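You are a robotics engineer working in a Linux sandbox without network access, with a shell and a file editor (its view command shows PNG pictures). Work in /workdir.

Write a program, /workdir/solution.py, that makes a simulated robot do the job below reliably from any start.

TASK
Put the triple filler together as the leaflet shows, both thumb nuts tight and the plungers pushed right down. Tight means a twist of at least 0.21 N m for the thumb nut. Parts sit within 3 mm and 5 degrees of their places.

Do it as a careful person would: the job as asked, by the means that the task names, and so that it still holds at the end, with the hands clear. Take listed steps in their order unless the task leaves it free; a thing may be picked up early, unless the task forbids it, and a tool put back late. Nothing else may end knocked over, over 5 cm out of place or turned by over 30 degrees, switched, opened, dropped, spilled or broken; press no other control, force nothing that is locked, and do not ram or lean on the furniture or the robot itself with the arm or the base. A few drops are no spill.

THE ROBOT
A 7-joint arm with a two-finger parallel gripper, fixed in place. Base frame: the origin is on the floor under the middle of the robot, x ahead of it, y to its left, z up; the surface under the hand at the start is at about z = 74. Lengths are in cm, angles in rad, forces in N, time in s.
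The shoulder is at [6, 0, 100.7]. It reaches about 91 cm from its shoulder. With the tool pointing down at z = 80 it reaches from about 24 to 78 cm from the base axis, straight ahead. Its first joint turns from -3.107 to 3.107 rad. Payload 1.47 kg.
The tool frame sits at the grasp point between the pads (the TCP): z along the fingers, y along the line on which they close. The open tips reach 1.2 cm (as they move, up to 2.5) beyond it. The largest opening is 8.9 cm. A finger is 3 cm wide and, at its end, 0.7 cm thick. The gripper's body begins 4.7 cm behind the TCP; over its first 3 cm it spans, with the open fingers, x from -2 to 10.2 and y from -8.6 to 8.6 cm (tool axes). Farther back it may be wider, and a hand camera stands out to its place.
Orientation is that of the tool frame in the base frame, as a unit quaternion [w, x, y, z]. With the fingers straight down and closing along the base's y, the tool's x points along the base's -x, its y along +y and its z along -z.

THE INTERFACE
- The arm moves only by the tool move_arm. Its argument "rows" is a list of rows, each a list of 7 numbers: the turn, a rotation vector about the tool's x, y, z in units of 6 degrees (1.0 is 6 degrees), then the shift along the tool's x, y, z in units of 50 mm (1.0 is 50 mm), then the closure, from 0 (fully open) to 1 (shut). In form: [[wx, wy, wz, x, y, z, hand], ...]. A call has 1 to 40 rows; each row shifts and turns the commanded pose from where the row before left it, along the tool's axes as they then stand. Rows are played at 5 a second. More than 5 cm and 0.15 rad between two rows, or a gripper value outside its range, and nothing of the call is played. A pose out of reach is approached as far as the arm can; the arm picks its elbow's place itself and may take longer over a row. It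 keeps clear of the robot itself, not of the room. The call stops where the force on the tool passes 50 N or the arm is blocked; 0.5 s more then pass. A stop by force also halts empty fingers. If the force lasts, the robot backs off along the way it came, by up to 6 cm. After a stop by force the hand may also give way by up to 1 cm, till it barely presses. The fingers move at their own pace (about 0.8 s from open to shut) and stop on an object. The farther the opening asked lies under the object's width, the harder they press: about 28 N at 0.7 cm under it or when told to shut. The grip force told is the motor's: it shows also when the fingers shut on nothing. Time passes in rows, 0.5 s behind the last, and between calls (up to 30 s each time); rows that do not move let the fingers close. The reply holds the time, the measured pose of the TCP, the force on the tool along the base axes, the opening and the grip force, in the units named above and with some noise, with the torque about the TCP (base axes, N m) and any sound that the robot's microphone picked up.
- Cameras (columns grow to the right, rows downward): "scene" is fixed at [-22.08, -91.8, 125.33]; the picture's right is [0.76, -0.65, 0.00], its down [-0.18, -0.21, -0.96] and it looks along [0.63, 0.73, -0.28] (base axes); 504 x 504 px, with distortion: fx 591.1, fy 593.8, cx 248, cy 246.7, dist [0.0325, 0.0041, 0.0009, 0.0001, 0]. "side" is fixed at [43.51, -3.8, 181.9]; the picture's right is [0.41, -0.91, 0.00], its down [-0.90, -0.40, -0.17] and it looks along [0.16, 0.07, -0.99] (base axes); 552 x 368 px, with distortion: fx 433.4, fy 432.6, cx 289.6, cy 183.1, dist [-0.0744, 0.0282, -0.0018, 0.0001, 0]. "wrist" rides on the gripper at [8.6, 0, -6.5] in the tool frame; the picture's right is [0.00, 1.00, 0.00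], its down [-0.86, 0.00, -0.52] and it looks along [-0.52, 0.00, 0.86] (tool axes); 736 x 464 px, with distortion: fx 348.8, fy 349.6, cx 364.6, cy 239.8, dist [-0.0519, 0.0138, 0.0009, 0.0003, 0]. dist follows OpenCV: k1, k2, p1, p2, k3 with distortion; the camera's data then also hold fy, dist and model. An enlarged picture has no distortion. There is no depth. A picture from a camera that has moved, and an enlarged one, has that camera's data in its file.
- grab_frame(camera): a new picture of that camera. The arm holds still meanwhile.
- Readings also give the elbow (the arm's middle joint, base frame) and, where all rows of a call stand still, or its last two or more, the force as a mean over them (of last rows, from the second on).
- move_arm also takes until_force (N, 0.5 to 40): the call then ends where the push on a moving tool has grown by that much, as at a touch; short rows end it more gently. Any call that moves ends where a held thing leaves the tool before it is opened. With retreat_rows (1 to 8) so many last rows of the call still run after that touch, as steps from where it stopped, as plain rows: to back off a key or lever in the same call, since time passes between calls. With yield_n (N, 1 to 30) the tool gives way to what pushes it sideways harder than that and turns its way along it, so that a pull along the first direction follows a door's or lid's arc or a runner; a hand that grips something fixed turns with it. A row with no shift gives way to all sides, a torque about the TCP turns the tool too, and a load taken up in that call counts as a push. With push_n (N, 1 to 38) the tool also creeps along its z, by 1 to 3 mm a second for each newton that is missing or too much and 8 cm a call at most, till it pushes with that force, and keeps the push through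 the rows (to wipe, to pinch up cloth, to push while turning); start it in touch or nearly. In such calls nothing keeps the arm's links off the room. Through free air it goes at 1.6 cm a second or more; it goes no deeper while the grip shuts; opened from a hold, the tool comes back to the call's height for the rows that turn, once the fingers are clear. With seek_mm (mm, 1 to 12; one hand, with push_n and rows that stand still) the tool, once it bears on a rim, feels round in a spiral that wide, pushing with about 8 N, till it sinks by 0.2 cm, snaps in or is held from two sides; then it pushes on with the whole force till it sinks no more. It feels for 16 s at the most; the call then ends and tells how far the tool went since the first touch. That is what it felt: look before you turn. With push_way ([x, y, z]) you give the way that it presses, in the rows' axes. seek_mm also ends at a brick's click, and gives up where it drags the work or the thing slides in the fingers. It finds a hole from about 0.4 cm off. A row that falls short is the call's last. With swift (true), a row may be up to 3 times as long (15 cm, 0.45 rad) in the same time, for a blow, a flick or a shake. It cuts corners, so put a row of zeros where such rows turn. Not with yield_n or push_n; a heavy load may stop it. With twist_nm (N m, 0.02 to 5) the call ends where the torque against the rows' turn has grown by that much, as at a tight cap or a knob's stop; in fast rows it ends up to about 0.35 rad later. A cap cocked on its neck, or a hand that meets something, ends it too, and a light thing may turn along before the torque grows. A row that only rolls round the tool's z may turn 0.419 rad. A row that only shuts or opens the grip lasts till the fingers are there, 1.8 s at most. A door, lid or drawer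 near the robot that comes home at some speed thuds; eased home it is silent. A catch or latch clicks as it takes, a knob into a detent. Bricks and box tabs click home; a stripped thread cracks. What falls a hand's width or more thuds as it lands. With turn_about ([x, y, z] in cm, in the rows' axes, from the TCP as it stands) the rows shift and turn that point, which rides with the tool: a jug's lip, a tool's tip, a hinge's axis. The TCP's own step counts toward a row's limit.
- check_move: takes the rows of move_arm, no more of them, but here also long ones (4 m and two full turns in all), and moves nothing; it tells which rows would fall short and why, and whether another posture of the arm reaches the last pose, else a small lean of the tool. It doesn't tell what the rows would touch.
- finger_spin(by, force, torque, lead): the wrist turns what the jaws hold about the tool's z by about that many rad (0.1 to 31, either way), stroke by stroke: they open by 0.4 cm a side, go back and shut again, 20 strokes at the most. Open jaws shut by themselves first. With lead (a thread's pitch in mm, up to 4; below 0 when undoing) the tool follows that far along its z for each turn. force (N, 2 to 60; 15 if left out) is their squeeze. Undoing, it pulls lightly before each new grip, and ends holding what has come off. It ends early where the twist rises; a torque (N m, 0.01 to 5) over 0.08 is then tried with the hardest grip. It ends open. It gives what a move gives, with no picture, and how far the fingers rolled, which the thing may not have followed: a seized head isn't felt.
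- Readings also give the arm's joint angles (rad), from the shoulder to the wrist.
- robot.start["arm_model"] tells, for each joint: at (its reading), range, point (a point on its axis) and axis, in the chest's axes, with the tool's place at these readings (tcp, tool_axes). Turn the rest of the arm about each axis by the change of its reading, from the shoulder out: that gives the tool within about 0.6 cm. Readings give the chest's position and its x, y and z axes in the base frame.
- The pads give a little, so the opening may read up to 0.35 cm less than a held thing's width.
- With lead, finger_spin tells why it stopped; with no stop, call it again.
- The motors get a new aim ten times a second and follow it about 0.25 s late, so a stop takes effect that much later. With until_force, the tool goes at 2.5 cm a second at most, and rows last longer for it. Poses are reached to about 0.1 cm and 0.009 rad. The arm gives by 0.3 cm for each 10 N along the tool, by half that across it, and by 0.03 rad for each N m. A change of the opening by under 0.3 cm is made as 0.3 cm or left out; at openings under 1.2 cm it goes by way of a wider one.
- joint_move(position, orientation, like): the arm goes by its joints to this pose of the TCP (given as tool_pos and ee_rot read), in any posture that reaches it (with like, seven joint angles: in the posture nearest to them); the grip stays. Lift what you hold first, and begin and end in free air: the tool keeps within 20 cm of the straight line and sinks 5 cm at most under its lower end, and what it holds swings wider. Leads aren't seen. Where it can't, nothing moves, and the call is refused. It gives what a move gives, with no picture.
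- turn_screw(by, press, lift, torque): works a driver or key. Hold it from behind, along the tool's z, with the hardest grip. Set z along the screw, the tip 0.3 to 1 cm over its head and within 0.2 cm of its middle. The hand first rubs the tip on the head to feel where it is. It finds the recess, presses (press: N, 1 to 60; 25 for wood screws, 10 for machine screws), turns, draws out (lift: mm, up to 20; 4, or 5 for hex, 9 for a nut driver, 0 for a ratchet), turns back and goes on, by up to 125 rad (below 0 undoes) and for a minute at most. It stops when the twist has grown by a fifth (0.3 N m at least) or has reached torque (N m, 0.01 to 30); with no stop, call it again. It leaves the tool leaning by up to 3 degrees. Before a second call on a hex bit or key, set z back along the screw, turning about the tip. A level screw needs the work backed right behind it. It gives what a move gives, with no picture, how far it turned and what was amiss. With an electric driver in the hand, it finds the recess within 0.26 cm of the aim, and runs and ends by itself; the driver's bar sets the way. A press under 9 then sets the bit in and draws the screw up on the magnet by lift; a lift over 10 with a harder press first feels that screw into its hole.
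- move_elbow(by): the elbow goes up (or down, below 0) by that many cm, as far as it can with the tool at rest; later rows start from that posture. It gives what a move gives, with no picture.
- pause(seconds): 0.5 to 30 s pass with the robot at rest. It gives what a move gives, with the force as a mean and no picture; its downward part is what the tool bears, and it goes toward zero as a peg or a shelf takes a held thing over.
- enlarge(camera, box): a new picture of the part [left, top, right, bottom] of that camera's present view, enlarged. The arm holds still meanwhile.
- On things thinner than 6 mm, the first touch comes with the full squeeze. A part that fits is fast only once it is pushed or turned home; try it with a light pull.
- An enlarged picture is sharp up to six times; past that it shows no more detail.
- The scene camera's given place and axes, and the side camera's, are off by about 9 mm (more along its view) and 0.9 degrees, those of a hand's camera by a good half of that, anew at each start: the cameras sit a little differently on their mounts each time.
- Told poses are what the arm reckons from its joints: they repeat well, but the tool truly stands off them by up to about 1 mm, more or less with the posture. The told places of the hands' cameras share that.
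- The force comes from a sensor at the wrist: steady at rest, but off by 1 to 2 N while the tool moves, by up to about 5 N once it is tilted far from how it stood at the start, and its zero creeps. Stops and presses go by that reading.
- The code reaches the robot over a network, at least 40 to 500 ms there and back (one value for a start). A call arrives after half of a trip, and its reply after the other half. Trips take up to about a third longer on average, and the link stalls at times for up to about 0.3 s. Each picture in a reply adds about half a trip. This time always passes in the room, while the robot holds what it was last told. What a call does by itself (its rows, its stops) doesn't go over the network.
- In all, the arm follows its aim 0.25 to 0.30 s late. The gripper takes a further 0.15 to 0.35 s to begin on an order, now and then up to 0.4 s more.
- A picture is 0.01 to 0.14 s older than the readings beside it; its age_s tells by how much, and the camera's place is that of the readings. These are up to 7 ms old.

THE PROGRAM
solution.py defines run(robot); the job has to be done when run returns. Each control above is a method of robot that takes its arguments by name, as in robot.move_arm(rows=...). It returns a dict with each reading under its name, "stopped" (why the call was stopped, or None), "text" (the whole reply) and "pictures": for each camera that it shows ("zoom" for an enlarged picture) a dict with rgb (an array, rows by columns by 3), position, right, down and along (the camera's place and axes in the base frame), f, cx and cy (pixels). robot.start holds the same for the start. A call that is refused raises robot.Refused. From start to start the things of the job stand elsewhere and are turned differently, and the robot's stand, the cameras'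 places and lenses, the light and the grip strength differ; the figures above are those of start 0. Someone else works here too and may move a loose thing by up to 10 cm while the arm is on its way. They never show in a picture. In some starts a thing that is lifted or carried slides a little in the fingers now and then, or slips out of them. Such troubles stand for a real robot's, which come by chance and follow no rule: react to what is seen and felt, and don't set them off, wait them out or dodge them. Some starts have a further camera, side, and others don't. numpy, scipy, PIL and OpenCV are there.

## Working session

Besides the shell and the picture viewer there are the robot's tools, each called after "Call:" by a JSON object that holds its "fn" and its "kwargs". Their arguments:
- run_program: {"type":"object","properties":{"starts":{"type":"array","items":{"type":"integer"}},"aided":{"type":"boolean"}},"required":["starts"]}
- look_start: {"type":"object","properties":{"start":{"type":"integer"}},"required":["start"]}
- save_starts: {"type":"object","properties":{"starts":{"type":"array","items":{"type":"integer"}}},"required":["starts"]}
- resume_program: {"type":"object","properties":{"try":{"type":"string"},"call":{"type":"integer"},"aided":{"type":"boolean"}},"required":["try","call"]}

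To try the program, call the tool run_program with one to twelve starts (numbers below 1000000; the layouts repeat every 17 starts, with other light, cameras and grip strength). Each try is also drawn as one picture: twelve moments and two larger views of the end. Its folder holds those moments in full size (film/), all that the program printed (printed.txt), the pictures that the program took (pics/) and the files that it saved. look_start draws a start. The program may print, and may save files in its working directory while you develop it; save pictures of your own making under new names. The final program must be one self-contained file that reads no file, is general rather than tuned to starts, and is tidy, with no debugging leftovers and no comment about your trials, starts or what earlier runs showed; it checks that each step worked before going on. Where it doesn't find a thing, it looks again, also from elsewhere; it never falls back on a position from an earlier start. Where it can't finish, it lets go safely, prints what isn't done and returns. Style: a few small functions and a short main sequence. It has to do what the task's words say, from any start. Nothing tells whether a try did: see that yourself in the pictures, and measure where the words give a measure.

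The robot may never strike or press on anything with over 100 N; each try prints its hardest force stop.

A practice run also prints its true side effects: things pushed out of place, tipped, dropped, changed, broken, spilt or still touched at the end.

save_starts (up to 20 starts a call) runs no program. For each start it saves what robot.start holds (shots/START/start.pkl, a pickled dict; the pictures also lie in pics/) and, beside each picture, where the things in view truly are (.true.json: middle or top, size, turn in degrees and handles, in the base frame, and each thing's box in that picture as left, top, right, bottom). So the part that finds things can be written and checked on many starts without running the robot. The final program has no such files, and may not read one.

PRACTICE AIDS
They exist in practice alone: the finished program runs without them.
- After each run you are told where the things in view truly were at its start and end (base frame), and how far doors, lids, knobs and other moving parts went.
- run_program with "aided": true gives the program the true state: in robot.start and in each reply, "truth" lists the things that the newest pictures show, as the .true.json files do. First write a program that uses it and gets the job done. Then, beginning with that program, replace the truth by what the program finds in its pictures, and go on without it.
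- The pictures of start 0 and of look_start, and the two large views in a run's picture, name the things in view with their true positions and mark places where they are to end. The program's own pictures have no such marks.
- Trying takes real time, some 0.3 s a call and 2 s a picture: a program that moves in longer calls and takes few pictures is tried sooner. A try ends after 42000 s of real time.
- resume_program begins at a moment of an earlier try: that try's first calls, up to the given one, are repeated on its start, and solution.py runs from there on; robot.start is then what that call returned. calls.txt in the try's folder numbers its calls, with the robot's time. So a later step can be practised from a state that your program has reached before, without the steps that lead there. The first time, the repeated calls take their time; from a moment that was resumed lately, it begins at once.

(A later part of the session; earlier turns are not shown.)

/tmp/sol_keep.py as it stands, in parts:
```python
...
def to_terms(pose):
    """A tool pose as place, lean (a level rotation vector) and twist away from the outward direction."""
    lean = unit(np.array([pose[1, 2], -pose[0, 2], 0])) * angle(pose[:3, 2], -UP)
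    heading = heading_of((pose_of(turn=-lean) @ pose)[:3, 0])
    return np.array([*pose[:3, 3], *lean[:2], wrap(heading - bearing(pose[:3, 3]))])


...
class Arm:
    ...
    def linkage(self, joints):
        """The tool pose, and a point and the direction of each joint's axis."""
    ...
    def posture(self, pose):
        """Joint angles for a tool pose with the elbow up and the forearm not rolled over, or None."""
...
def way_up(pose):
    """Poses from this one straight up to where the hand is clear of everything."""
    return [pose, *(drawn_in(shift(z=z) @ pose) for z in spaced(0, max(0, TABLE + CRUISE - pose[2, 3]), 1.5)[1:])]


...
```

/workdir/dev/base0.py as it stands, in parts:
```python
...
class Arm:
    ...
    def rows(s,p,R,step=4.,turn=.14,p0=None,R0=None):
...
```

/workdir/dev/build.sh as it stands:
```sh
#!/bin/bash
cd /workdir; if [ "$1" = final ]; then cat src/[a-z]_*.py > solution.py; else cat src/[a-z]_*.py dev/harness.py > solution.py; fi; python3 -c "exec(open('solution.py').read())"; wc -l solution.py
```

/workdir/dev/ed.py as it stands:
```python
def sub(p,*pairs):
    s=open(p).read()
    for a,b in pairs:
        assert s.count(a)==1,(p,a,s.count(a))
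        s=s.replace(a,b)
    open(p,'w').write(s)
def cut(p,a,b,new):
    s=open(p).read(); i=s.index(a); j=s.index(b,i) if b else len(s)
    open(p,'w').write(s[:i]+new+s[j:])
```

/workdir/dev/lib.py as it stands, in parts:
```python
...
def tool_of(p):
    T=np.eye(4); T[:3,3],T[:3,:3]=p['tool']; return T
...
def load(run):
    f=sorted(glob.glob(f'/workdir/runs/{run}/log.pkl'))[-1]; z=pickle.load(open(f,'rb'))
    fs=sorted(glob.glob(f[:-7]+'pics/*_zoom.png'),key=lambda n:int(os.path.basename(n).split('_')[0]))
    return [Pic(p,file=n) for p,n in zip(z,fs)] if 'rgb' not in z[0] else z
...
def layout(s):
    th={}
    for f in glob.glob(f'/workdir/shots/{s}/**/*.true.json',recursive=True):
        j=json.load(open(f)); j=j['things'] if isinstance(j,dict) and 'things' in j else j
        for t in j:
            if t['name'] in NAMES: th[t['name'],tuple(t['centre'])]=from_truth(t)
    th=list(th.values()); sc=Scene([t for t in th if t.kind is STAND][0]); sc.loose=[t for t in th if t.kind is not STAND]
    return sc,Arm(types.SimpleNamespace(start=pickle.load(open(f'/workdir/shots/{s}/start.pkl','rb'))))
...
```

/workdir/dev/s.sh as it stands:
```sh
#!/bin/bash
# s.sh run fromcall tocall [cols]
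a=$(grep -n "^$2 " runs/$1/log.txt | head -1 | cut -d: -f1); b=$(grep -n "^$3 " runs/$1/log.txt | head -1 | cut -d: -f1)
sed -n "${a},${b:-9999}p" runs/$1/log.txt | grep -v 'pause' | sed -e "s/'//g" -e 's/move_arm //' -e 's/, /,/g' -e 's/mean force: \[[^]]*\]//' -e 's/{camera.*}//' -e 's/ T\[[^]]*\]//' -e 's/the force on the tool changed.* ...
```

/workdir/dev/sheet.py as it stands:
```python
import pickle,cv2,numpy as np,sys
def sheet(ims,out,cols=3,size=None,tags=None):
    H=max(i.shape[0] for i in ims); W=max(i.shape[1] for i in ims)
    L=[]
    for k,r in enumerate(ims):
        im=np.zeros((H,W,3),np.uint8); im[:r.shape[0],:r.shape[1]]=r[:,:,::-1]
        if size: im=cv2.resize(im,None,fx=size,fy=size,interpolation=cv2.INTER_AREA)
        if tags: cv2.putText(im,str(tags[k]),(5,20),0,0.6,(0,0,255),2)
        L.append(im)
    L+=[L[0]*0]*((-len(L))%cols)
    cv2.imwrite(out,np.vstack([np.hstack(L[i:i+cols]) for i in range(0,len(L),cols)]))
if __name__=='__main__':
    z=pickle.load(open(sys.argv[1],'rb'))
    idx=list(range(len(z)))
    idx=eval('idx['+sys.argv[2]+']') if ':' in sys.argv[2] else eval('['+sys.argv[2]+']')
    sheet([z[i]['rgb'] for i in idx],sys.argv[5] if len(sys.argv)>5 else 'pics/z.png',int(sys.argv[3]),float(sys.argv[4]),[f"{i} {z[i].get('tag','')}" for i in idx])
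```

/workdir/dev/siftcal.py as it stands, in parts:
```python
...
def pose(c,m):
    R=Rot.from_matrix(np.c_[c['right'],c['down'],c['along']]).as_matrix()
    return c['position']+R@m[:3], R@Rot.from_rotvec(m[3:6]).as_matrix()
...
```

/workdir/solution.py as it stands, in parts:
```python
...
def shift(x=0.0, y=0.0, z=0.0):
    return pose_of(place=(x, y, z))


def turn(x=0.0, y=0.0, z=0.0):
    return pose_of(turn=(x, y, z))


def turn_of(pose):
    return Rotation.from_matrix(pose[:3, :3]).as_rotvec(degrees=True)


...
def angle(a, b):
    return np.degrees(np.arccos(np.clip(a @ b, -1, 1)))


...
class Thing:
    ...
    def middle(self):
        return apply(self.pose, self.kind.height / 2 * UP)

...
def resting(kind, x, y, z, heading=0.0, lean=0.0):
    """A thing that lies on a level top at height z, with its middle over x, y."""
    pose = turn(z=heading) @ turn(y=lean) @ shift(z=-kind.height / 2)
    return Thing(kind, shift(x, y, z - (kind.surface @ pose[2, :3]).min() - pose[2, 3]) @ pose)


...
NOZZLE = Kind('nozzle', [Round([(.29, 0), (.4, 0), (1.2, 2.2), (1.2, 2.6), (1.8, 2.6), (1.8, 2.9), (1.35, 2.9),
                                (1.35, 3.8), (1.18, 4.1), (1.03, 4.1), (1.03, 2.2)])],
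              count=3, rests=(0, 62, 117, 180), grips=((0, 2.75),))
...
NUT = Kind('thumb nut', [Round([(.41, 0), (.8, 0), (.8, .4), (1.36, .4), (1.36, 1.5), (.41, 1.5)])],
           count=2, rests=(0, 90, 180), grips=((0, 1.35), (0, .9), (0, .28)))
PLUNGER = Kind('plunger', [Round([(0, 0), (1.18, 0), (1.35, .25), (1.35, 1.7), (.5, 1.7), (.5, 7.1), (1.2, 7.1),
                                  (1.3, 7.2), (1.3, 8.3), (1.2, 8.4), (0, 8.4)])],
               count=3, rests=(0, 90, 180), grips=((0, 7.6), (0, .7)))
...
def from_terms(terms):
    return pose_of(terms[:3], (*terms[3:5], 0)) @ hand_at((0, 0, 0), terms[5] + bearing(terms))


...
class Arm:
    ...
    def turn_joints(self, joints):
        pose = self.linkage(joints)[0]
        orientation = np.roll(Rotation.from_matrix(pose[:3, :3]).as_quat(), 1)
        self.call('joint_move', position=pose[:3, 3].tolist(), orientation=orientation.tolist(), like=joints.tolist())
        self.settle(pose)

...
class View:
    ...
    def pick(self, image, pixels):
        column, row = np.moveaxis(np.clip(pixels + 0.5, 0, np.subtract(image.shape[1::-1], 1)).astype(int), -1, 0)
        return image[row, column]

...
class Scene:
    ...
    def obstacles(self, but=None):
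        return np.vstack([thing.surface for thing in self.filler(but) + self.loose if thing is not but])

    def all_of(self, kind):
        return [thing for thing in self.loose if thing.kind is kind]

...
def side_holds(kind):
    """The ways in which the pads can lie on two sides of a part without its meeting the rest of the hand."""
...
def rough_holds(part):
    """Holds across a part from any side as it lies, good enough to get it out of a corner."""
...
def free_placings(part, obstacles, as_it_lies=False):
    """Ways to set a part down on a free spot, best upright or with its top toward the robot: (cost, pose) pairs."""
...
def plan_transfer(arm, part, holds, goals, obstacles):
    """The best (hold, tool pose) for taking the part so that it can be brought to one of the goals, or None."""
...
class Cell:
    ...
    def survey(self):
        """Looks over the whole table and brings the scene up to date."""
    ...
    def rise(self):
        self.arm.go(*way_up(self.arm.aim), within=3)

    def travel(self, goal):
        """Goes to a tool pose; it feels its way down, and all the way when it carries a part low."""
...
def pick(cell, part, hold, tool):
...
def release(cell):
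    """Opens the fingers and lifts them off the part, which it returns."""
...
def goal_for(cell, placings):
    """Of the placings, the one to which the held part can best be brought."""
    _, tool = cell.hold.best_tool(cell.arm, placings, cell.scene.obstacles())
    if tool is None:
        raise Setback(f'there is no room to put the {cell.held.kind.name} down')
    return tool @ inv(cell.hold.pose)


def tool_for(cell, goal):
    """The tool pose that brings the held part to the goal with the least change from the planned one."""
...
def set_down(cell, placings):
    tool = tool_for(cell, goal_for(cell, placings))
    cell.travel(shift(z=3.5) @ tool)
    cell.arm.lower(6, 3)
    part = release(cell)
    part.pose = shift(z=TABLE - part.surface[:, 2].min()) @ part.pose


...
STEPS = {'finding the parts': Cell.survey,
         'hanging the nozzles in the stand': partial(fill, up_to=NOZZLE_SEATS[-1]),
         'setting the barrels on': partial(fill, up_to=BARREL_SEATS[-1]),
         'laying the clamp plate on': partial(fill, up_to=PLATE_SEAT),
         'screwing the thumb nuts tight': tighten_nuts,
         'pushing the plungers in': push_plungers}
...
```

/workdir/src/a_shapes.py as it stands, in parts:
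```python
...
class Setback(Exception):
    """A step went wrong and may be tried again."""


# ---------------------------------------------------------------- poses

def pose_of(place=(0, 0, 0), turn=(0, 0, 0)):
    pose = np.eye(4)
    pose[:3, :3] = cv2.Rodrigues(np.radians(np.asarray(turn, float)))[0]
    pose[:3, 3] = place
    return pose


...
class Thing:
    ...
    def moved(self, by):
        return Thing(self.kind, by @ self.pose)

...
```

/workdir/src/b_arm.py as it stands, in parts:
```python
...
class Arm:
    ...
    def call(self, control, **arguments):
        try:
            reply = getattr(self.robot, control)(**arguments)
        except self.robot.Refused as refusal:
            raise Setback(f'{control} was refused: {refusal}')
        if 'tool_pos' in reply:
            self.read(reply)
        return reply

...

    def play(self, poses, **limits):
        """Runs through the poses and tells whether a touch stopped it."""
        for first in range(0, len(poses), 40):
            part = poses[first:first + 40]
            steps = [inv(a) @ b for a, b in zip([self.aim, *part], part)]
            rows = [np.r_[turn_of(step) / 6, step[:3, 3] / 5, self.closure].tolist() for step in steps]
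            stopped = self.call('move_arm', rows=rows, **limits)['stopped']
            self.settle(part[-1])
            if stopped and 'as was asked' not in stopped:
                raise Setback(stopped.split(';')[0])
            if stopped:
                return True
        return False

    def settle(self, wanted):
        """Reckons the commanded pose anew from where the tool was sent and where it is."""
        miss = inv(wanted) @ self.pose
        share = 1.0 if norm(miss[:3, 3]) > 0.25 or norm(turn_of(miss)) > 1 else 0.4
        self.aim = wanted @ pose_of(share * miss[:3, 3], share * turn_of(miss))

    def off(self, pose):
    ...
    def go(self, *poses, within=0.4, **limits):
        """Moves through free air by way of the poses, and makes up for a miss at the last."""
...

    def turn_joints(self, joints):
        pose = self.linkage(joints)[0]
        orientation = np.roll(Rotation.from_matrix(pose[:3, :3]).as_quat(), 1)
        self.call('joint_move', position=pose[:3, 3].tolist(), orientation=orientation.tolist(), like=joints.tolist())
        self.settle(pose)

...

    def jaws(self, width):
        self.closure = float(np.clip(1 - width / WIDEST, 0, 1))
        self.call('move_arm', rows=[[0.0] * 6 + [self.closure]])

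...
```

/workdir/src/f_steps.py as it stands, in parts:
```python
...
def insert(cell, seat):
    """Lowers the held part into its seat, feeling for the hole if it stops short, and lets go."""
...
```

```bash
cd /workdir && grep -h "joint_move" runs/02[1-9]_*/log.txt | grep -v REFUSED | awk '{for(i=1;i<=NF;i++){if($i~/^w[0-9]/)w=substr($i,2); if($i~/^g[0-9]/)g=substr($i,2)}; if(g+0>10 && w+0>0.8) h++; else e++} END{print h,e}'; grep -c "joint_move.*REFUSED" runs/*/log.txt | grep -v ':0'; grep -h "REFUSED" runs/*/log.txt | cut -d' ' -f2- | sort | uniq -c;  grep -B2 -h "joint_move.* g2[0-9]" runs/027_*/log.txt | cut -c1-130 | head -40
```

```text
30 1380
runs/026_start37/log.txt:13
runs/026_start43/log.txt:1
runs/027_start37/log.txt:2
runs/027_start44/log.txt:1
runs/027_start46/log.txt:1
     18 joint_move {} REFUSED it found no way there; nothing moved
# >>> insert  seat(nozzle 0)
97 move_arm {'rows': 17} t196.7 p[38.62, 6.5, 101.05] F[0.7, 0.2, -1.3] T[-0.02, 0.07, 0.0] w3.57 g28.0 
98 joint_move {} t198.6 p[51.95, 2.34, 102.79] F[0.1, 0.2, -1.6] T[-0.06, -0.07, -0.01] w3.57 g28.2 
99 joint_move {} t200.9 p[63.9, 4.47, 101.0] F[0.9, 0.5, -1.3] T[-0.06, -0.04, -0.1] w3.57 g28.0 
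--
# !!! insert injected drop 
151 move_arm {'rows': 11} t319.1 p[55.06, -1.46, 100.97] F[0.0, 0.2, -0.3] T[-0.03, 0.0, 0.0] w0.0 g22.7 
152 joint_move {} t321.0 p[49.18, -25.98, 109.62] F[2.1, 0.6, -1.5] T[-0.05, 0.1, -0.06] w0.0 g22.6 
--
156 enlarge {'camera': 'wrist', 'box': [0.0, 222.72, 382.72, 464.0]} pic50
157 enlarge {'camera': 'wrist', 'box': [353.28, 222.72, 736.0, 464.0]} pic51
158 joint_move {} t325.1 p[53.23, 0.05, 109.67] F[2.1, -0.1, -1.4] T[0.03, 0.1, 0.01] w0.0 g22.6 
--
162 enlarge {'camera': 'wrist', 'box': [0.0, 222.72, 382.72, 464.0]} pic54
163 enlarge {'camera': 'wrist', 'box': [353.28, 222.72, 736.0, 464.0]} pic55
164 joint_move {} t329.3 p[49.2, 26.11, 109.64] F[2.1, 0.6, -1.8] T[-0.04, 0.07, -0.05] w0.0 g22.8 
--
# !!! insert injected drop 
276 move_arm {'rows': 13} t601.0 p[72.49, 5.55, 100.99] F[-0.3, -0.2, -0.2] T[0.01, -0.03, 0.01] w0.0 g21.5 
277 joint_move {} t603.6 p[49.19, 26.04, 109.62] F[1.6, 0.3, -1.5] T[0.0, 0.03, -0.03] w0.0 g21.0 
--
281 enlarge {'camera': 'wrist', 'box': [0.0, 222.72, 382.72, 464.0]} pic84
282 enlarge {'camera': 'wrist', 'box': [353.28, 222.72, 736.0, 464.0]} pic85
283 joint_move {} t607.7 p[53.18, 0.02, 109.68] F[1.5, 0.4, -1.7] T[-0.03, 0.02, -0.05] w0.0 g21.1 
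--
287 enlarge {'camera': 'wrist', 'box': [0.0, 222.72, 382.72, 464.0]} pic88
288 enlarge {'camera': 'wrist', 'box': [353.28, 222.72, 736.0, 464.0]} pic89
289 joint_move {} t611.8 p[49.21, -26.02, 109.63] F[1.6, 0.1, -1.4] T[0.0, 0.04, -0.01] w0.0 g21.2 
--
# !!! insert injected drop 
144 move_arm {'rows': 11} t293.8 p[55.01, 0.27, 101.09] F[-0.4, 0.2, 0.3] T[-0.02, -0.07, 0.01] w0.0 g22.6 
145 joint_move {} t296.3 p[49.29, 25.95, 109.65] F[-0.1, 0.1, 0.3] T[0.01, 0.02, 0.01] w0.0 g22.9 
--
149 enlarge {'camera': 'wrist', 'box': [0.0, 222.72, 382.72, 464.0]} pic50
150 enlarge {'camera': 'wrist', 'box': [353.28, 222.72, 736.0, 464.0]} pic51
151 joint_move {} t301.5 p[53.25, 0.11, 109.63] F[-0.3, -0.2, 0.6] T[0.04, 0.03, 0.03] w0.0 g22.6 
--
155 enlarge {'camera': 'wrist', 'box': [0.0, 222.72, 382.72, 464.0]} pic54
156 enlarge {'camera': 'wrist', 'box': [353.28, 222.72, 736.0, 464.0]} pic55
157 joint_move {} t305.9 p[49.28, -25.93, 109.68] F[-0.3, 0.0, 0.4] T[0.01, 0.01, 0.01] w0.0 g22.5 
```

```bash
cd /workdir/dev && export OMP_NUM_THREADS=1 OPENBLAS_NUM_THREADS=1 && cat > t51.py <<'E'
from lib import *
for run,call in (('027_start37',209),('027_start37',795),('027_start44',460)):
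    z=load(run); p=[p for p in z if p['n']<=call][-1]; q=[p for p in z if p['n']>call][0]
    sc,arm=layout(int(run.split('start')[1])%17)
    a=way_up(tool_of(p))[-1]; b=way_up(tool_of(q))[-1]
    print(run,to_terms(a).round(1).tolist(),to_terms(b).round(1).tolist(), q['read']['joint angles'])
    ja,jb=arm.posture(a),arm.posture(b)
    for j in np.linspace(ja,jb,5): print('   ',j,to_terms(arm.linkage(j)[0]))
E
python3 t51.py; cd ..; n=$(grep -n REFUSED runs/026_start37/log.txt | head -1 | cut -d: -f1); sed -n "$((n-4)),$((n+12))p" runs/026_start37/log.txt | cut -c1-220;  n=$(grep -n REFUSED runs/026_start43/log.txt | head -1 | cut -d: -f1); sed -n "$((n-4)),$((n+2))p" runs/026_start43/log.txt | cut -c1-220; cat dev/exp1.py
```

```text
027_start37 [48.3, 7.5, 101.0, -28.8, -40.7, -45.5] [63.8, -0.8, 101.0, -34.1, 21.4, 58.8] [0.225, 0.897, -0.054, 1.065, -0.456, 1.681, -0.764]
    [ 0.44 -0.42  0.02  2.55 -1.08  0.86  1.76] [ 48.3    7.37 101.02 -28.81 -40.71 -45.43]
    [ 0.39 -0.08  0.01  2.07 -0.94  1.16  1.09] [ 56.48   3.93 106.34 -40.65 -27.6  -20.95]
    [ 0.33  0.25 -0.    1.59 -0.81  1.46  0.41] [ 61.75   1.11 107.57 -44.87 -10.47   3.66]
    [ 0.28  0.58 -0.01  1.11 -0.67  1.75 -0.27] [ 64.15  -0.48 105.4  -41.89   6.61  29.93]
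    [ 0.22  0.92 -0.02  0.63 -0.53  2.05 -0.94] [ 63.74  -0.82 100.97 -34.06  21.34  58.8 ]
027_start37 [45.1, 33.2, 101.0, 42.7, -42.2, 5.2] [63.4, 9.3, 101.0, -26.4, 14.3, 51.1] [0.738, 0.932, -0.902, 0.948, 0.229, 1.78, -1.044]
    [ 1.06 -0.18 -0.45  2.69 -0.27 -0.44  0.09] [ 45.12  33.15 101.    42.63 -42.22   5.2 ]
    [ 0.87  0.07 -0.34  2.21 -0.3   0.16 -0.14] [ 57.19  31.44  99.43  17.39 -37.31  23.1 ]
    [ 0.69  0.32 -0.23  1.72 -0.32  0.76 -0.36] [ 64.74  25.8   98.96  -5.11 -26.78  35.85]
    [ 0.51  0.57 -0.12  1.23 -0.34  1.35 -0.58] [ 66.8   17.9   99.49 -21.05  -9.28  44.72]
    [ 0.33  0.82 -0.01  0.75 -0.37  1.95 -0.81] [ 63.28   9.27 100.95 -26.37  14.25  51.08]
027_start44 [52.3, -27.7, 101.0, -30.9, -51.5, 0.1] [55.6, -8.3, 101.0, -29.7, -3.3, 105.1] [-1.759, -0.572, 1.613, 2.053, 0.077, 0.941, -1.813]
    [-0.54 -0.08  0.    2.61  0.   -0.44 -0.  ] [ 52.34 -27.73 101.   -30.85 -51.48   0.1 ]
    [-0.39 -0.05 -0.    2.45 -0.14 -0.03 -0.35] [ 57.65 -20.05  98.1  -16.75 -41.34  27.01]
    [-0.24 -0.02 -0.01  2.28 -0.28  0.37 -0.7 ] [ 59.02 -13.76  96.6  -13.13 -27.52  54.11]
    [-0.09  0.01 -0.01  2.11 -0.42  0.78 -1.05] [ 57.9   -9.97  97.36 -18.47 -14.25  80.63]
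    [ 0.06  0.04 -0.01  1.94 -0.57  1.18 -1.39] [ 55.56  -8.24 101.01 -29.65  -3.3  105.13]
318 pause {'seconds': 0.5} t645.9 p[47.28, 22.19, 77.21] F[-0.1, 0.7, 0.6] T[-0.06, -0.01, 0.0] w3.61 g28.0 mean force: [-0.19, 0.61, 0.49]
319 enlarge {'camera': 'wrist', 'box': [213.4, 194.04, 488.86, 449.71]} pic122
# >>> insert  seat(barrel 0)
320 move_arm {'rows': 16} t650.2 p[47.21, 22.22, 101.04] F[-0.2, 0.2, 0.0] T[0.02, -0.03, 0.03] w3.61 g27.9 
320 joint_move {} REFUSED it found no way there; nothing moved
# !!! insert joint_move was refused: it found no way there; nothing moved 
321 move_arm {'rows': 11, 'until_force': 12} t653.5 p[47.27, 22.27, 107.0] F[-0.3, 0.4, 0.2] T[-0.01, -0.03, 0.03] w3.61 g27.7 
# >>> set_down  
321 joint_move {} REFUSED it found no way there; nothing moved
# !!! set_down joint_move was refused: it found no way there; nothing moved 
322 move_arm {'rows': 11, 'until_force': 12} t657.1 p[47.26, 22.24, 112.97] F[-0.1, 0.2, -0.1] T[0.01, -0.01, 0.02] w3.61 g27.7 
# >>> set_down  
322 joint_move {} REFUSED it found no way there; nothing moved
# !!! set_down joint_move was refused: it found no way there; nothing moved 
323 move_arm {'rows': 11, 'until_force': 12} t660.8 p[47.23, 22.27, 118.89] F[-0.4, 0.3, 0.2] T[0.01, -0.04, 0.03] w3.61 g28.1 
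# >>> set_down  
323 joint_move {} REFUSED it found no way there; nothing moved
510 pause {'seconds': 0.5} t1177.4 p[54.99, 17.63, 76.82] F[0.0, 0.5, -0.4] T[-0.03, -0.05, -0.04] w2.77 g22.7 mean force: [-0.16, 0.42, -0.34] | stops so far: 2, the hardest at 62 N
511 enlarge {'camera': 'wrist', 'box': [291.23, 268.64, 472.42, 436.33]} pic166
# >>> set_down  
512 move_arm {'rows': 17} t1181.9 p[55.01, 17.4, 101.09] F[-0.1, 0.3, -0.9] T[-0.03, -0.07, -0.06] w2.77 g23.3 stops so far: 2, the hardest at 62 N
512 joint_move {} REFUSED it found no way there; nothing moved
# !!! set_down joint_move was refused: it found no way there; nothing moved 
513 move_arm {'rows': 11, 'until_force': 12} t1185.2 p[54.99, 17.5, 107.09] F[-0.1, 0.6, -1.1] T[-0.04, -0.08, -0.08] w2.77 g22.4 stops so far: 2, the hardest at 62 N

def _exp(cell):
    sc=cell.scene
    def take(part,placings=None,holds=None):
        ob=sc.obstacles(but=part); pl=placings or free_placings(part,ob)
        pick(cell,part,*plan_transfer(cell.arm,part,holds or list(side_holds(part.kind)),pl,ob)); return pl
    def at(part,lean,**k):
        pl=free_placings(part,sc.obstacles(but=part)); spot=Thing(part.kind,pl[0][1]).middle
        return [(0,resting(part.kind,*spot[:2],74+d,h,lean).pose@turn(z=s)) for h in range(0,360,30) for s in (0,180) for d in (0,.4)]
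    nuts=sorted(sc.all_of(NUT),key=lambda t:t.middle[1]); pls=sorted(sc.all_of(PLUNGER),key=lambda t:t.middle[1])
    print('faces',nuts[0].middle.round(),'nutdrop',nuts[1].middle.round(),'topple',pls[0].middle.round(),'plungerdrop',pls[1].middle.round())
    set_down(cell,take(nuts[0],at(nuts[0],90))); part=sc.loose[-1]
    set_down(cell,take(part,free_placings(part,sc.obstacles(but=part),True),[h for h in rough_holds(part) if h.width<1.7]))
    set_down(cell,take(pls[0],at(pls[0],55))); cell.survey()
    for old in (nuts[1],pls[1]):
        part=min(sc.all_of(old.kind),key=lambda t:norm(t.middle-old.middle))
        pl=take(part); cell.travel(shift(z=16.5)@tool_for(cell,goal_for(cell,pl))); release(cell); cell.survey()
_s=list(STEPS.items()); STEPS=dict(_s[:1]+[('exp',lambda c,once=[]: once or (once.append(1),_exp(c)))]+_s[1:])
```

```bash
cd /workdir && dev/build.sh && cat > dev/exp2.py <<'E'

def _exp(cell):
    sc,arm=cell.scene,cell.arm
    part=sc.all_of(NOZZLE)[0]; ob=sc.obstacles(but=part); pl=free_placings(part,ob)
    pick(cell,part,*plan_transfer(arm,part,list(side_holds(part.kind)),pl,ob)); cell.rise()
    cases=[([52.3, -27.7, 101.0, -30.9, -51.5, 0.1],[55.6, -8.3, 101.0, -29.7, -3.3, 105.1]),
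           ([45.1, 33.2, 101.0, 42.7, -42.2, 5.2],[63.4, 9.3, 101.0, -26.4, 14.3, 51.1]),
           ([48.3, 7.5, 101.0, -28.8, -40.7, -45.5],[63.8, -0.8, 101.0, -34.1, 21.4, 58.8])]
    def staged(goal,n):
        for i,j in enumerate(np.linspace(arm.joints,goal,n+1)[1:]):
            P=arm.linkage(j)[0]; tilt=angle(P[2,:3],arm.pose[2,:3]); rot=norm(turn_of(P@inv(arm.pose)))
            try: arm.turn_joints(j)
            except Setback: print('   refused',i,'of',n,'tilt %.0f rot %.0f'%(tilt,rot),arm.joints,j.round(2)); return False
        print('   ok',n,'tilt %.0f rot %.0f'%(tilt,rot),arm.joints); return True
    for a,b in cases:
        ja,jb=arm.posture(from_terms(np.array(a))),arm.posture(from_terms(np.array(b)))
        for name,goal in (('to',ja),('from',jb)):
            print(name,goal.round(2))
            any(staged(goal,n) for n in (1,2,3,5,8))
    set_down(cell,pl)
_s=list(STEPS.items()); STEPS=dict(_s[:1]+[('exp',lambda c,once=[]: once or (once.append(1),_exp(c)))])
E
cat dev/exp2.py >> solution.py
```

```text
1629 solution.py
```

Call:
{"fn": "run_program", "kwargs": {"starts": [0], "aided": true}}

```text
start 0: the program ran to its end; ended at 179 s after 75 calls; force stops 0; side effects: none; picture: runs/031_start0/film.png
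truly, at the start (base frame, cm): filler stand middle [51.6, 6.0, 81.1], turned -87.0 degrees; filler nozzle middle [65.9, -0.4, 76.0], turned 108.0 degrees; filler barrel middle [55.5, -12.1, 77.0], turned -31.0 degrees; filler plunger middle [55.5, 37.6, 78.2], turned -165.0 degrees; filler nozzle middle [78.1, 21.9, 76.0], turned -96.0 degrees; filler barrel middle [62.4, -7.9, 77.0], turned 117.0 degrees; filler plunger middle [53.1, 23.6, 78.2], turned -132.0 degrees; filler nozzle middle [66.3, 12.4, 76.0], turned 133.0 degrees; filler barrel middle [71.7, -11.6, 77.0], turned -2.0 degrees; filler plunger middle [69.2, 23.4, 78.8], turned -94.0 degrees; clamp plate middle [71.1, -27.3, 75.9], turned -89.0 degrees; thumb nut middle [77.5, 12.6, 74.7], turned 142.0 degrees; thumb nut middle [78.1, 5.2, 74.7], turned -44.0 degrees; filler rack middle [66.2, 29.7, 75.7], turned -94.0 degrees
truly, at the end (base frame, cm): filler stand middle [51.6, 6.0, 81.1], turned -87.0 degrees; filler nozzle middle [82.6, -11.8, 75.3], turned 64.0 degrees; filler barrel middle [55.5, -12.1, 77.0], turned -31.0 degrees; filler plunger middle [55.5, 37.6, 78.2], turned -165.0 degrees; filler nozzle middle [78.1, 21.9, 76.0], turned -96.0 degrees; filler barrel middle [62.4, -7.9, 77.0], turned 117.0 degrees; filler plunger middle [53.1, 23.6, 78.2], turned -132.0 degrees; filler nozzle middle [66.3, 12.4, 76.0], turned 133.0 degrees; filler barrel middle [71.9, -12.5, 77.0], turned -2.0 degrees; filler plunger middle [69.2, 23.4, 78.8], turned -94.0 degrees; clamp plate middle [71.1, -27.3, 75.9], turned -89.0 degrees; thumb nut middle [77.5, 12.6, 74.7], turned 142.0 degrees; thumb nut middle [78.1, 5.2, 74.7], turned -44.0 degrees; plate rest middle [71.1, -27.3, 74.8], turned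 -89.0 degrees
to [-0.54 -0.08  0.    2.61  0.   -0.44 -0.01]
   refused 0 of 1 tilt 60 rot 77 [-0.021, 0.447, 0.017, 1.321, -0.007, 1.381, -0.344] [-0.54 -0.08  0.    2.61  0.   -0.44 -0.01]
   ok 2 tilt 31 rot 38 [-0.546, -0.082, 0.016, 2.615, 0.024, -0.443, -0.023]
from [ 0.06  0.04 -0.01  1.95 -0.57  1.18 -1.39]
   refused 0 of 1 tilt 90 rot 142 [-0.546, -0.082, 0.016, 2.615, 0.024, -0.443, -0.023] [ 0.06  0.04 -0.01  1.95 -0.57  1.18 -1.39]
   refused 0 of 2 tilt 52 rot 74 [-0.546, -0.082, 0.016, 2.615, 0.024, -0.443, -0.023] [-0.24 -0.02  0.    2.28 -0.27  0.37 -0.71]
   ok 3 tilt 34 rot 44 [-0.145, 0.04, 0.199, 1.946, -0.574, 1.185, -1.386]
to [ 1.05 -0.18 -0.44  2.69 -0.28 -0.44  0.09]
   refused 0 of 1 tilt 90 rot 100 [-0.145, 0.04, 0.199, 1.946, -0.574, 1.185, -1.386] [ 1.05 -0.18 -0.44  2.69 -0.28 -0.44  0.09]
   ok 2 tilt 56 rot 58 [1.04, -0.178, -0.435, 2.693, -0.271, -0.435, 0.086]
from [ 0.33  0.82 -0.01  0.74 -0.37  1.95 -0.81]
   refused 0 of 1 tilt 90 rot 91 [1.04, -0.178, -0.435, 2.693, -0.271, -0.435, 0.086] [ 0.33  0.82 -0.01  0.74 -0.37  1.95 -0.81]
   refused 0 of 2 tilt 54 rot 54 [1.04, -0.178, -0.435, 2.693, -0.271, -0.435, 0.086] [ 0.69  0.32 -0.22  1.72 -0.32  0.76 -0.36]
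   ok 3 tilt 31 rot 31 [0.339, 0.824, -0.037, 0.738, -0.353, 1.953, -0.813]
to [ 0.44 -0.42  0.02  2.55 -1.08  0.86  1.76]
   ok 1 tilt 80 rot 118 [0.403, -0.419, 0.051, 2.55, -1.061, 0.843, 1.752]
from [ 0.22  0.92 -0.02  0.63 -0.53  2.05 -0.95]
   refused 0 of 1 tilt 90 rot 122 [0.403, -0.419, 0.051, 2.55, -1.061, 0.843, 1.752] [ 0.22  0.92 -0.02  0.63 -0.53  2.05 -0.95]
   ok 2 tilt 62 rot 70 [0.159, 0.628, 0.063, 1.007, -0.513, 1.784, -0.492]
The filler is assembled.
cpu 24 s, 20 pics, 258 MB
```

```bash
cd /workdir && tail -42 runs/031_start0/log.txt | cut -c1-200
```

```text
# check_seat  seat(nozzle -5)  ->  None foot 3.61 off 0.26 lean 0.2 fits 0.28
# take_stock   ->  rack 66,30,0.0 l0 q1.14; flet 92,1,0.1 l29 q1.12; late 71,-27,1.6 l0 q1.10; nger 53,24,0.0 l0 q1.26; nger 55,38,0.0 l0 q1.21; nger 69,23,0.5 l0 q1.16; rrel 62,-8,0.0 l0 q1.25; rrel 
# >>> pick  nozzle[65.92, -0.47, 76.05] l0.0 h0.0 hold(c0.0 l0) [65.9, -0.5, 78.2, -0.0, -0.0, 20.7]
39 move_arm {'rows': 1} t83.9 p[49.21, -25.98, 109.67] F[0.6, -2.3, 0.0] T[0.29, 0.07, 0.22] w5.08 g0.0 mean force: [0.6, -2.28, -0.09]
40 move_arm {'rows': 1} t85.2 p[49.21, -25.97, 109.67] F[0.5, -2.3, -0.1] T[0.29, 0.05, 0.22] w5.08 g0.0 mean force: [0.58, -2.29, -0.09]
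41 joint_move {} t87.5 p[65.9, -0.5, 100.99] F[0.0, -0.3, -0.1] T[0.06, 0.01, 0.01] w5.08 g0.0 
42 move_arm {'rows': 14, 'until_force': 6.0} t96.5 p[65.91, -0.46, 81.66] F[0.0, -0.1, 0.1] T[0.02, -0.01, 0.0] w5.08 g0.0 
43 pause {'seconds': 0.5} t98.1 p[65.9, -0.46, 81.65] F[0.1, -0.2, 0.2] T[0.02, 0.01, -0.01] w5.08 g0.0 mean force: [0.03, -0.12, 0.09]
44 enlarge {'camera': 'wrist', 'box': [264.42, 203.1, 461.76, 381.79]} pic18
# look_again  nozzle[65.92, -0.47, 76.05] l0.0 h0.0 -> nozzle[65.95, -0.47, 76.05] l0.0 h0.0 fits 1.31 1.34 1.31 1.34
45 move_arm {'rows': 1} t100.2 p[65.89, -0.47, 81.65] F[0.0, 0.0, 0.0] T[0.01, 0.01, 0.0] w5.08 g0.3 
46 move_arm {'rows': 9, 'until_force': 6.0} t103.1 p[65.97, -0.46, 78.09] F[0.2, -0.2, -0.1] T[0.03, 0.03, -0.01] w5.08 g0.1 
47 move_arm {'rows': 1} t105.6 p[65.96, -0.47, 78.15] F[0.0, -0.1, -0.1] T[0.02, 0.01, 0.0] w3.55 g27.8 mean force: [-0.01, -0.15, -0.02]
48 pause {'seconds': 0.5} t107.1 p[65.96, -0.47, 78.15] F[-0.1, -0.2, 0.0] T[0.03, 0.01, 0.0] w3.55 g27.6 mean force: [-0.05, -0.12, -0.05]
49 enlarge {'camera': 'wrist', 'box': [258.57, 256.43, 465.05, 454.57]} pic19
50 move_arm {'rows': 17} t112.3 p[65.94, -0.44, 101.02] F[0.0, 0.0, -0.5] T[0.01, 0.0, -0.01] w3.55 g27.4 
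50 joint_move {} REFUSED it found no way there; nothing moved
51 joint_move {} t115.1 p[65.92, -16.68, 98.72] F[0.7, -1.9, -0.1] T[0.26, 0.11, 0.13] w3.55 g27.6 
52 joint_move {} t117.4 p[52.26, -27.74, 100.97] F[1.4, -3.2, 1.3] T[0.37, 0.28, 0.27] w3.52 g26.7 
52 joint_move {} REFUSED it found no way there; nothing moved
52 joint_move {} REFUSED it found no way there; nothing moved
53 joint_move {} t120.3 p[58.6, -17.48, 97.46] F[1.1, -3.3, 0.0] T[0.39, 0.13, 0.26] w3.52 g27.3 
54 joint_move {} t122.2 p[58.52, -10.69, 96.77] F[0.9, -1.5, 0.1] T[0.23, 0.14, 0.04] w3.52 g26.3 
55 joint_move {} t124.1 p[55.52, -8.23, 100.98] F[0.8, -0.7, 0.9] T[0.19, 0.12, -0.06] w3.52 g26.9 
55 joint_move {} REFUSED it found no way there; nothing moved
56 joint_move {} t127.0 p[56.98, 16.71, 97.19] F[0.6, -2.3, -0.6] T[0.3, 0.05, 0.19] w3.52 g27.0 
57 joint_move {} t130.2 p[45.09, 33.18, 100.99] F[0.0, -2.2, -0.9] T[0.25, -0.08, 0.19] w3.52 g26.6 
57 joint_move {} REFUSED it found no way there; nothing moved
57 joint_move {} REFUSED it found no way there; nothing moved
58 joint_move {} t133.3 p[60.38, 29.88, 99.11] F[0.5, -1.8, -0.6] T[0.23, 0.02, 0.16] w3.52 g27.4 
59 joint_move {} t135.4 p[66.82, 20.66, 99.19] F[0.8, -1.2, 0.3] T[0.2, 0.14, 0.01] w3.52 g26.6 
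60 joint_move {} t137.6 p[63.23, 9.24, 100.95] F[0.2, 0.1, 1.2] T[0.09, -0.01, -0.02] w3.52 g27.1 
61 joint_move {} t142.0 p[48.25, 7.41, 100.97] F[1.4, -2.8, 1.3] T[0.4, 0.29, 0.18] w3.52 g27.1 
61 joint_move {} REFUSED it found no way there; nothing moved
62 joint_move {} t145.2 p[61.79, 1.11, 107.39] F[1.2, -1.1, 2.1] T[0.37, 0.2, -0.1] w3.52 g26.2 
63 joint_move {} t147.6 p[64.36, -0.61, 103.93] F[0.7, 0.1, -0.7] T[0.03, 0.09, -0.08] w0.4 g2.3 heard: thud | stopped: the held thing left the tool; the commanded pose is now the measured one
# >>> set_down  
64 move_arm {'rows': 39, 'until_force': 6.0} t168.9 p[56.24, -27.02, 81.96] F[0.1, 0.1, 0.1] T[-0.01, 0.02, 0.0] w0.0 g22.3 
65 move_arm {'rows': 1} t170.2 p[56.13, -27.07, 81.71] F[0.1, 0.0, -0.1] T[0.01, 0.02, -0.01] w0.0 g22.9 
66 move_arm {'rows': 15, 'until_force': 3} t174.4 p[56.12, -27.05, 76.5] F[0.0, 0.1, 0.6] T[0.01, 0.06, -0.01] w0.0 g22.8 stopped in row 15: the force on the tool changed by as much as was asked; the 
67 move_arm {'rows': 1} t176.5 p[56.11, -27.07, 76.49] F[0.3, -0.2, -0.1] T[0.03, 0.05, 0.0] w5.12 g0.1 mean force: [0.26, 0.06, 0.25]
68 move_arm {'rows': 7} t179.0 p[56.1, -26.98, 80.48] F[0.1, -0.1, -0.2] T[0.02, 0.02, -0.01] w5.12 g0.0 
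```

```bash
cd /workdir && for f in runs/02[67]_*/log.txt; do awk -v f=$(basename $(dirname $f)) '/>>> pick/{k=$4; sub(/\[.*/,"",k)} /injected drop in row/{match($0,/p\[[^]]*\]/); split(substr($0,RSTART+2,RLENGTH-3),a,", "); if(a[3]>86) printf "%s %s %s z%.0f %s; ", f, $1,k,a[3], ($0~/thud/?"thud":"")}' $f; done; echo; grep -l "dropped" runs/02*/printed.txt; cat dev/ed.py
```

```text
026_start34 168 barrel z94 ; 026_start35 112 nozzle z88 ; 026_start35 194 barrel z87 ; 026_start35 226 barrel z94 ; 026_start35 258 barrel z87 ; 026_start35 482 mb z92 ; 026_start37 72 nozzle z88 ; 026_start37 125 nozzle z93 ; 026_start37 160 nozzle z101 ; 026_start37 258 barrel z92 ; 026_start37 290 barrel z90 ; 026_start38 169 barrel z88 ; 026_start40 148 nozzle z95 ; 026_start40 229 barrel z87 ; 026_start41 71 nozzle z93 ; 026_start41 142 nozzle z93 ; 026_start41 176 nozzle z101 ; 026_start41 208 barrel z87 ; 026_start43 72 nozzle z87 ; 026_start43 170 barrel z92 ; 026_start43 223 barrel z92 ; 026_start43 434 mb z92 ; 026_start43 517 mb z90 thud; 026_start44 50 nozzle z87 ; 026_start44 193 barrel z92 ; 026_start44 328 nozzle z91 ; 026_start46 152 barrel z90 ; 026_start46 513 barrel z93 ; 026_start49 199 mb z92 ; 026_start49 385 lunger z90 ; 026_start49 441 lunger z88 ; 027_start36 150 barrel z87 ; 027_start37 143 barrel z87 ; 027_start37 177 barrel z91 ; 027_start37 359 mb z92 ; 027_start37 392 mb z93 ; 027_start37 592 lunger z88 ; 027_start37 625 lunger z98 ; 027_start37 658 lunger z89 ; 027_start39 187 plate z87 ; 027_start42 147 nozzle z88 ; 027_start42 395 lunger z93 ; 027_start42 450 lunger z97 ; 027_start44 176 barrel z88 ; 027_start44 413 lunger z88 ; 027_start45 156 barrel z94 ; 027_start45 307 plate z87 ; 027_start45 385 mb z91 ; 027_start45 550 lunger z98 ; 027_start46 287 nozzle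 z87 ; 027_start46 321 nozzle z94 ; 027_start47 202 nozzle z90 ; 027_start47 438 mb z91 ; 027_start47 591 lunger z88 ; 027_start48 153 barrel z92 ; 027_start50 244 nozzle z86 ; 027_start50 277 nozzle z88 ; 027_start50 333 nozzle z88 ; 027_start50 642 lunger z89 ; 027_start50 699 lunger z95 ; 
def sub(p,*pairs):
    s=open(p).read()
    for a,b in pairs:
        assert s.count(a)==1,(p,a,s.count(a))
        s=s.replace(a,b)
    open(p,'w').write(s)
def cut(p,a,b,new):
    s=open(p).read(); i=s.index(a); j=s.index(b,i) if b else len(s)
    open(p,'w').write(s[:i]+new+s[j:])
```

```bash
cd /workdir && python3 - <<'E'
import sys; sys.path.insert(0,'dev')
from ed import *
sub('src/a_shapes.py',('''    """A step went wrong and may be tried again."""
''','''    """A step went wrong and may be tried again."""


class Refusal(Setback):
    """The robot refused a call; nothing moved."""
'''))
sub('src/b_arm.py',("raise Setback(f'{control} was refused","raise Refusal(f'{control} was refused"),
('''            stopped = self.call('move_arm', rows=rows, **limits)['stopped']
            self.settle(part[-1])
            if stopped and 'as was asked' not in stopped:
                raise Setback(stopped.split(';')[0])
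            if stopped:
                return True
        return False

    def settle(self, wanted):
        """Reckons the commanded pose anew from where the tool was sent and where it is."""
        miss = inv(wanted) @ self.pose
        share = 1.0 if norm(miss[:3, 3]) > 0.25 or norm(turn_of(miss)) > 1 else 0.4
        self.aim = wanted @ pose_of(share * miss[:3, 3], share * turn_of(miss))
''','''            if self.move('move_arm', part[-1], rows=rows, **limits):
                return True
        return False
'''),
('''    def play(self, poses, **limits):''','''    def move(self, control, wanted, **arguments):
        """Sends the tool toward a pose, reckons the commanded pose anew, and tells whether a touch stopped it."""
        stopped = self.call(control, **arguments)['stopped']
        miss = inv(wanted) @ self.pose
        share = 1.0 if norm(miss[:3, 3]) > 0.25 or norm(turn_of(miss)) > 1 else 0.4
        self.aim = wanted @ pose_of(share * miss[:3, 3], share * turn_of(miss))
        if stopped and 'as was asked' not in stopped:
            raise Setback(stopped.split(';')[0])
        return bool(stopped)

    def play(self, poses, **limits):'''))
cut('src/b_arm.py','    def turn_joints','    def jaws','''    def turn_joints(self, goal, stages):
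        """Goes to a posture in stages, more of them if the arm rolls far, with the elbow eased so that the tool stays high."""
        floor = min(self.linkage(goal)[0][2, 3], self.pose[2, 3])
        for joints in np.linspace(self.joints, goal, int(abs(goal - self.joints)[[2, 4]].max() / 0.8) + stages + 1)[1:]:
            joints[3] -= max(0, floor - self.linkage(joints)[0][2, 3]) / 40
            pose = self.linkage(joints)[0]
            orientation = np.roll(Rotation.from_matrix(pose[:3, :3]).as_quat(), 1)
            self.move('joint_move', pose, position=pose[:3, 3].tolist(), orientation=orientation.tolist(), like=joints.tolist())

    def jump(self, pose):
        """Goes to a pose high over the table: by the joints, in short stages if a long one is refused, or else by rows."""
        goal = self.posture(pose)
        for stages in () if goal is None else (1, 5):
            with suppress(Refusal):
                return self.turn_joints(goal, stages)
        self.go(pose, within=3)

''')
E
sed -n 108,215p src/b_arm.py | head -5; grep -h "joint_move" runs/*/log.txt | grep -o "stopped: [^;|]*" | sort | uniq -c; dev/s.sh 027_start37 385 440 150 | grep -v "^# take_stock" | head -60
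```

```text
        tool = shift(*self.model['tcp'])
        tool[:3, :3] = self.model['tool_axes'].T
        return chain @ tool, np.array(points), np.array(axes)

    def posture(self, pose):
      1 stopped: the held thing left the tool
385 {1} t827.9 p[71.25,6.23,81.56] F[-0.6,0.1,0.4] w4.2 g0.0 
386 {10,uf6.0} t830.7 p[71.29,6.23,77.59] F[0.0,0.3,0.5] w4.2 g0.0 
387 {1} t832.2 p[71.31,6.26,77.66] F[1.5,1.7,2.3] w2.63 g27.7 
389 enlarge  pic128
# >>> insert  seat(mb nut 9.85)
392 {32,uf6.0} t846.6 p[67.78,8.86,92.71] F[-0.5,0.3,0.5] w0.0 g21.2  | injected drop in row 20
# !!! insert injected drop 
393 {7} t848.8 p[67.79,8.9,100.95] F[-0.3,0.5,0.3] w0.0 g21.2 
396 enlarge  pic129
# find_stand   -> 0.85 stand[63.08,2.75,81.05] l0.0 h87.9 fits 0.85 0.85 0.85 0.85 0.69
# check_seat  seat(lunger 5)  ->  None foot 10.56 off 0.13 lean 0.2 fits 0.38
# check_seat  seat(lunger 0)  ->  None foot 7.44 off 0.15 lean 0.2 fits 0.25
# check_seat  seat(lunger -5)  ->  None foot 8.33 off 0.11 lean 0.3 fits 0.16
# check_seat  seat(mb nut 9.85)  ->  None foot 12.48 off 0.09 lean 0.0 fits 0.25
# check_seat  seat(mb nut -9.85)  ->  13.224281398278933 foot 13.22 off 0.02 lean 0.3 fits 1.08
# >>> pick  mb nut[71.22,8.1,74.75] l180.0 h0.1 hold(c2.5 l170) [71.5,8.1,76.9,-0.0,10.0,-7.0]
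412 {1} t881.0 p[49.27,-25.96,109.67] F[0.2,0.2,0.9] w4.12 g0.0 
413 {1} t881.9 p[49.27,-25.96,109.67] F[0.2,0.1,0.9] w4.12 g0.0 
415 {15,uf6.0} t894.4 p[71.54,8.06,80.4] F[-0.4,0.4,0.2] w4.12 g0.0 
417 enlarge  pic141
# look_again  mb nut[71.22,8.1,74.75] l180.0 h0.1 -> mb nut[71.2,8.13,74.75] l180.0 h-2.3 fits 1.13 1.16 1.13 1.16
418 {1} t896.9 p[71.56,8.03,80.42] F[-0.4,0.4,0.3] w4.12 g0.1 
419 {9,uf6.0} t899.5 p[71.58,8.05,76.99] F[-0.9,0.1,0.3] w4.12 g0.1 
420 {1} t901.0 p[71.59,8.09,76.98] F[-0.6,0.5,0.8] w2.72 g27.7 
422 enlarge  pic142
# >>> set_down  
423 {40,uf6.0} t925.1 p[53.39,19.4,78.18] F[-0.4,0.3,0.1] w2.6 g28.5 
424 {6,uf6.0} t927.9 p[50.34,21.26,78.13] F[-0.3,0.5,-0.1] w2.6 g28.3 
425 {6,uf3} t929.6 p[50.39,21.27,76.99] F[0.0,0.4,0.7] w2.6 g27.8 stopped in row 5: touch
426 {1} t931.0 p[50.39,21.27,76.99] F[0.2,0.4,0.5] w4.2 g0.1 
427 {7} t933.1 p[50.37,21.25,80.93] F[-0.2,0.3,0.2] w4.23 g0.0 
# >>> pick  mb nut[50.03,21.07,74.76] l179.8 h77.9 hold(c3.4 l120) [49.3,21.9,76.8,-45.4,-39.0,-76.4]
428 {1} t941.5 p[50.37,21.27,80.93] F[-0.2,0.3,0.3] w4.23 g0.0 
429 {15} t945.2 p[50.39,21.39,101.04] F[-0.4,0.6,0.1] w4.23 g0.0 
432 {15,uf6.0} t958.7 p[49.26,21.84,80.28] F[0.3,0.4,-0.1] w4.2 g0.0 
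434 enlarge  pic143
# look_again  mb nut[50.03,21.07,74.76] l179.8 h77.9 -> mb nut[49.98,21.04,74.76] l179.8 h80.1 fits 1.13 1.12 1.13 1.12
435 {1} t961.2 p[49.21,21.8,80.26] F[-0.2,0.2,0.1] w4.2 g0.1 
436 {9,uf6.0} t963.8 p[49.19,21.76,76.86] F[0.2,0.8,0.2] w4.2 g0.0 
437 {1} t965.7 p[49.18,21.77,76.89] F[0.5,0.8,0.3] w2.77 g27.6 
439 enlarge  pic144
# >>> set_down  
442 {22,uf6.0} t976.8 p[50.94,19.28,82.47] F[-0.3,-0.2,0.1] w0.0 g23.0  | injected drop in row 19
# !!! set_down injected drop 
443 {14} t980.4 p[50.8,19.22,101.01] F[-0.7,0.2,-0.1] w0.0 g23.0 
447 enlarge  pic145
# find_stand   -> 0.85 stand[63.07,2.74,81.05] l0.0 h87.9 fits 0.85 0.85 0.85 0.85 0.71
# check_seat  seat(lunger 5)  ->  None foot 7.82 off 0.20 lean 0.2 fits 0.25
# check_seat  seat(lunger 0)  ->  None foot 7.24 off 0.01 lean 0.1 fits 0.21
# check_seat  seat(lunger -5)  ->  None foot 7.07 off 0.32 lean 0.3 fits 0.30
# check_seat  seat(mb nut 9.85)  ->  None foot 12.48 off 0.07 lean 0.0 fits 0.26
# check_seat  seat(mb nut -9.85)  ->  13.215507341050952 foot 13.22 off 0.02 lean 0.3 fits 1.06
# >>> pick  mb nut[56.18,12.61,75.25] l90.3 h-121.3 hold(c2.0 l90 rough) [54.9,13.4,77.2,-15.6,-25.6,-46.6]
463 {1} t1026.1 p[49.24,-26.0,109.65] F[-0.1,0.4,0.6] w2.69 g0.1 
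464 {1} t1027.1 p[49.24,-26.0,109.65] F[-0.1,0.3,0.7] w2.69 g0.2 
467 {15,uf6.0} t1040.6 p[54.92,13.41,80.77] F[-0.2,0.4,0.2] w2.69 g0.0 
469 enlarge  pic157
# look_again  mb nut[56.18,12.61,75.25] l90.3 h-121.3 -> mb nut[56.14,12.64,75.25] l90.3 h-121.3 fits 1.07 1.17 1.07 1.17
470 {1} t1043.1 p[54.83,13.49,80.78] F[-0.4,0.3,0.4] w2.69 g0.0 
471 {10,uf6.0} t1045.9 p[54.87,13.41,77.29] F[-0.6,0.2,0.1] w2.69 g0.0 
```

```bash
cd /workdir && dev/build.sh && cat > dev/exp1.py <<'E'

def _exp(cell):
    sc=cell.scene
    def take(part,placings=None,holds=None):
        ob=sc.obstacles(but=part); pl=placings or free_placings(part,ob)
        pick(cell,part,*plan_transfer(cell.arm,part,holds or list(side_holds(part.kind)),pl,ob)); return pl
    def at(part,lean,**k):
        pl=free_placings(part,sc.obstacles(but=part)); spot=Thing(part.kind,pl[0][1]).middle
        return [(0,resting(part.kind,*spot[:2],74+d,h,lean).pose@turn(z=s)) for h in range(0,360,30) for s in (0,180) for d in (0,.4)]
    nuts=sorted(sc.all_of(NUT),key=lambda t:t.middle[1]); pls=sorted(sc.all_of(PLUNGER),key=lambda t:t.middle[1])
    print('faces',nuts[0].middle.round(),'nutdrop',nuts[1].middle.round(),'topple',pls[0].middle.round(),'plungerdrop',pls[1].middle.round())
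    def near(old): return min(sc.all_of(old.kind),key=lambda t:norm(t.middle-old.middle))
    def a():
        set_down(cell,take(nuts[0])); part=sc.loose[-1]
        set_down(cell,take(part,at(part,90))); part=sc.loose[-1]
        set_down(cell,take(part,free_placings(part,sc.obstacles(but=part),True),[h for h in rough_holds(part) if h.width<1.7]))
    def b():
        part=near(pls[0]); set_down(cell,take(part,at(part,55)))
    def c(old):
        pl=take(near(old)); cell.travel(shift(z=16.5)@tool_for(cell,goal_for(cell,pl))); release(cell)
    for f in (a,b,partial(c,nuts[1]),partial(c,pls[1])):
        try: f()
        except Exception as e: print('EXP',f,repr(e))
        cell.survey()
_s=list(STEPS.items()); STEPS=dict(_s[:1]+[('exp',lambda c,once=[]: once or (once.append(1),_exp(c)))])
E
cat dev/exp1.py >> solution.py
```

```text
1633 solution.py
```

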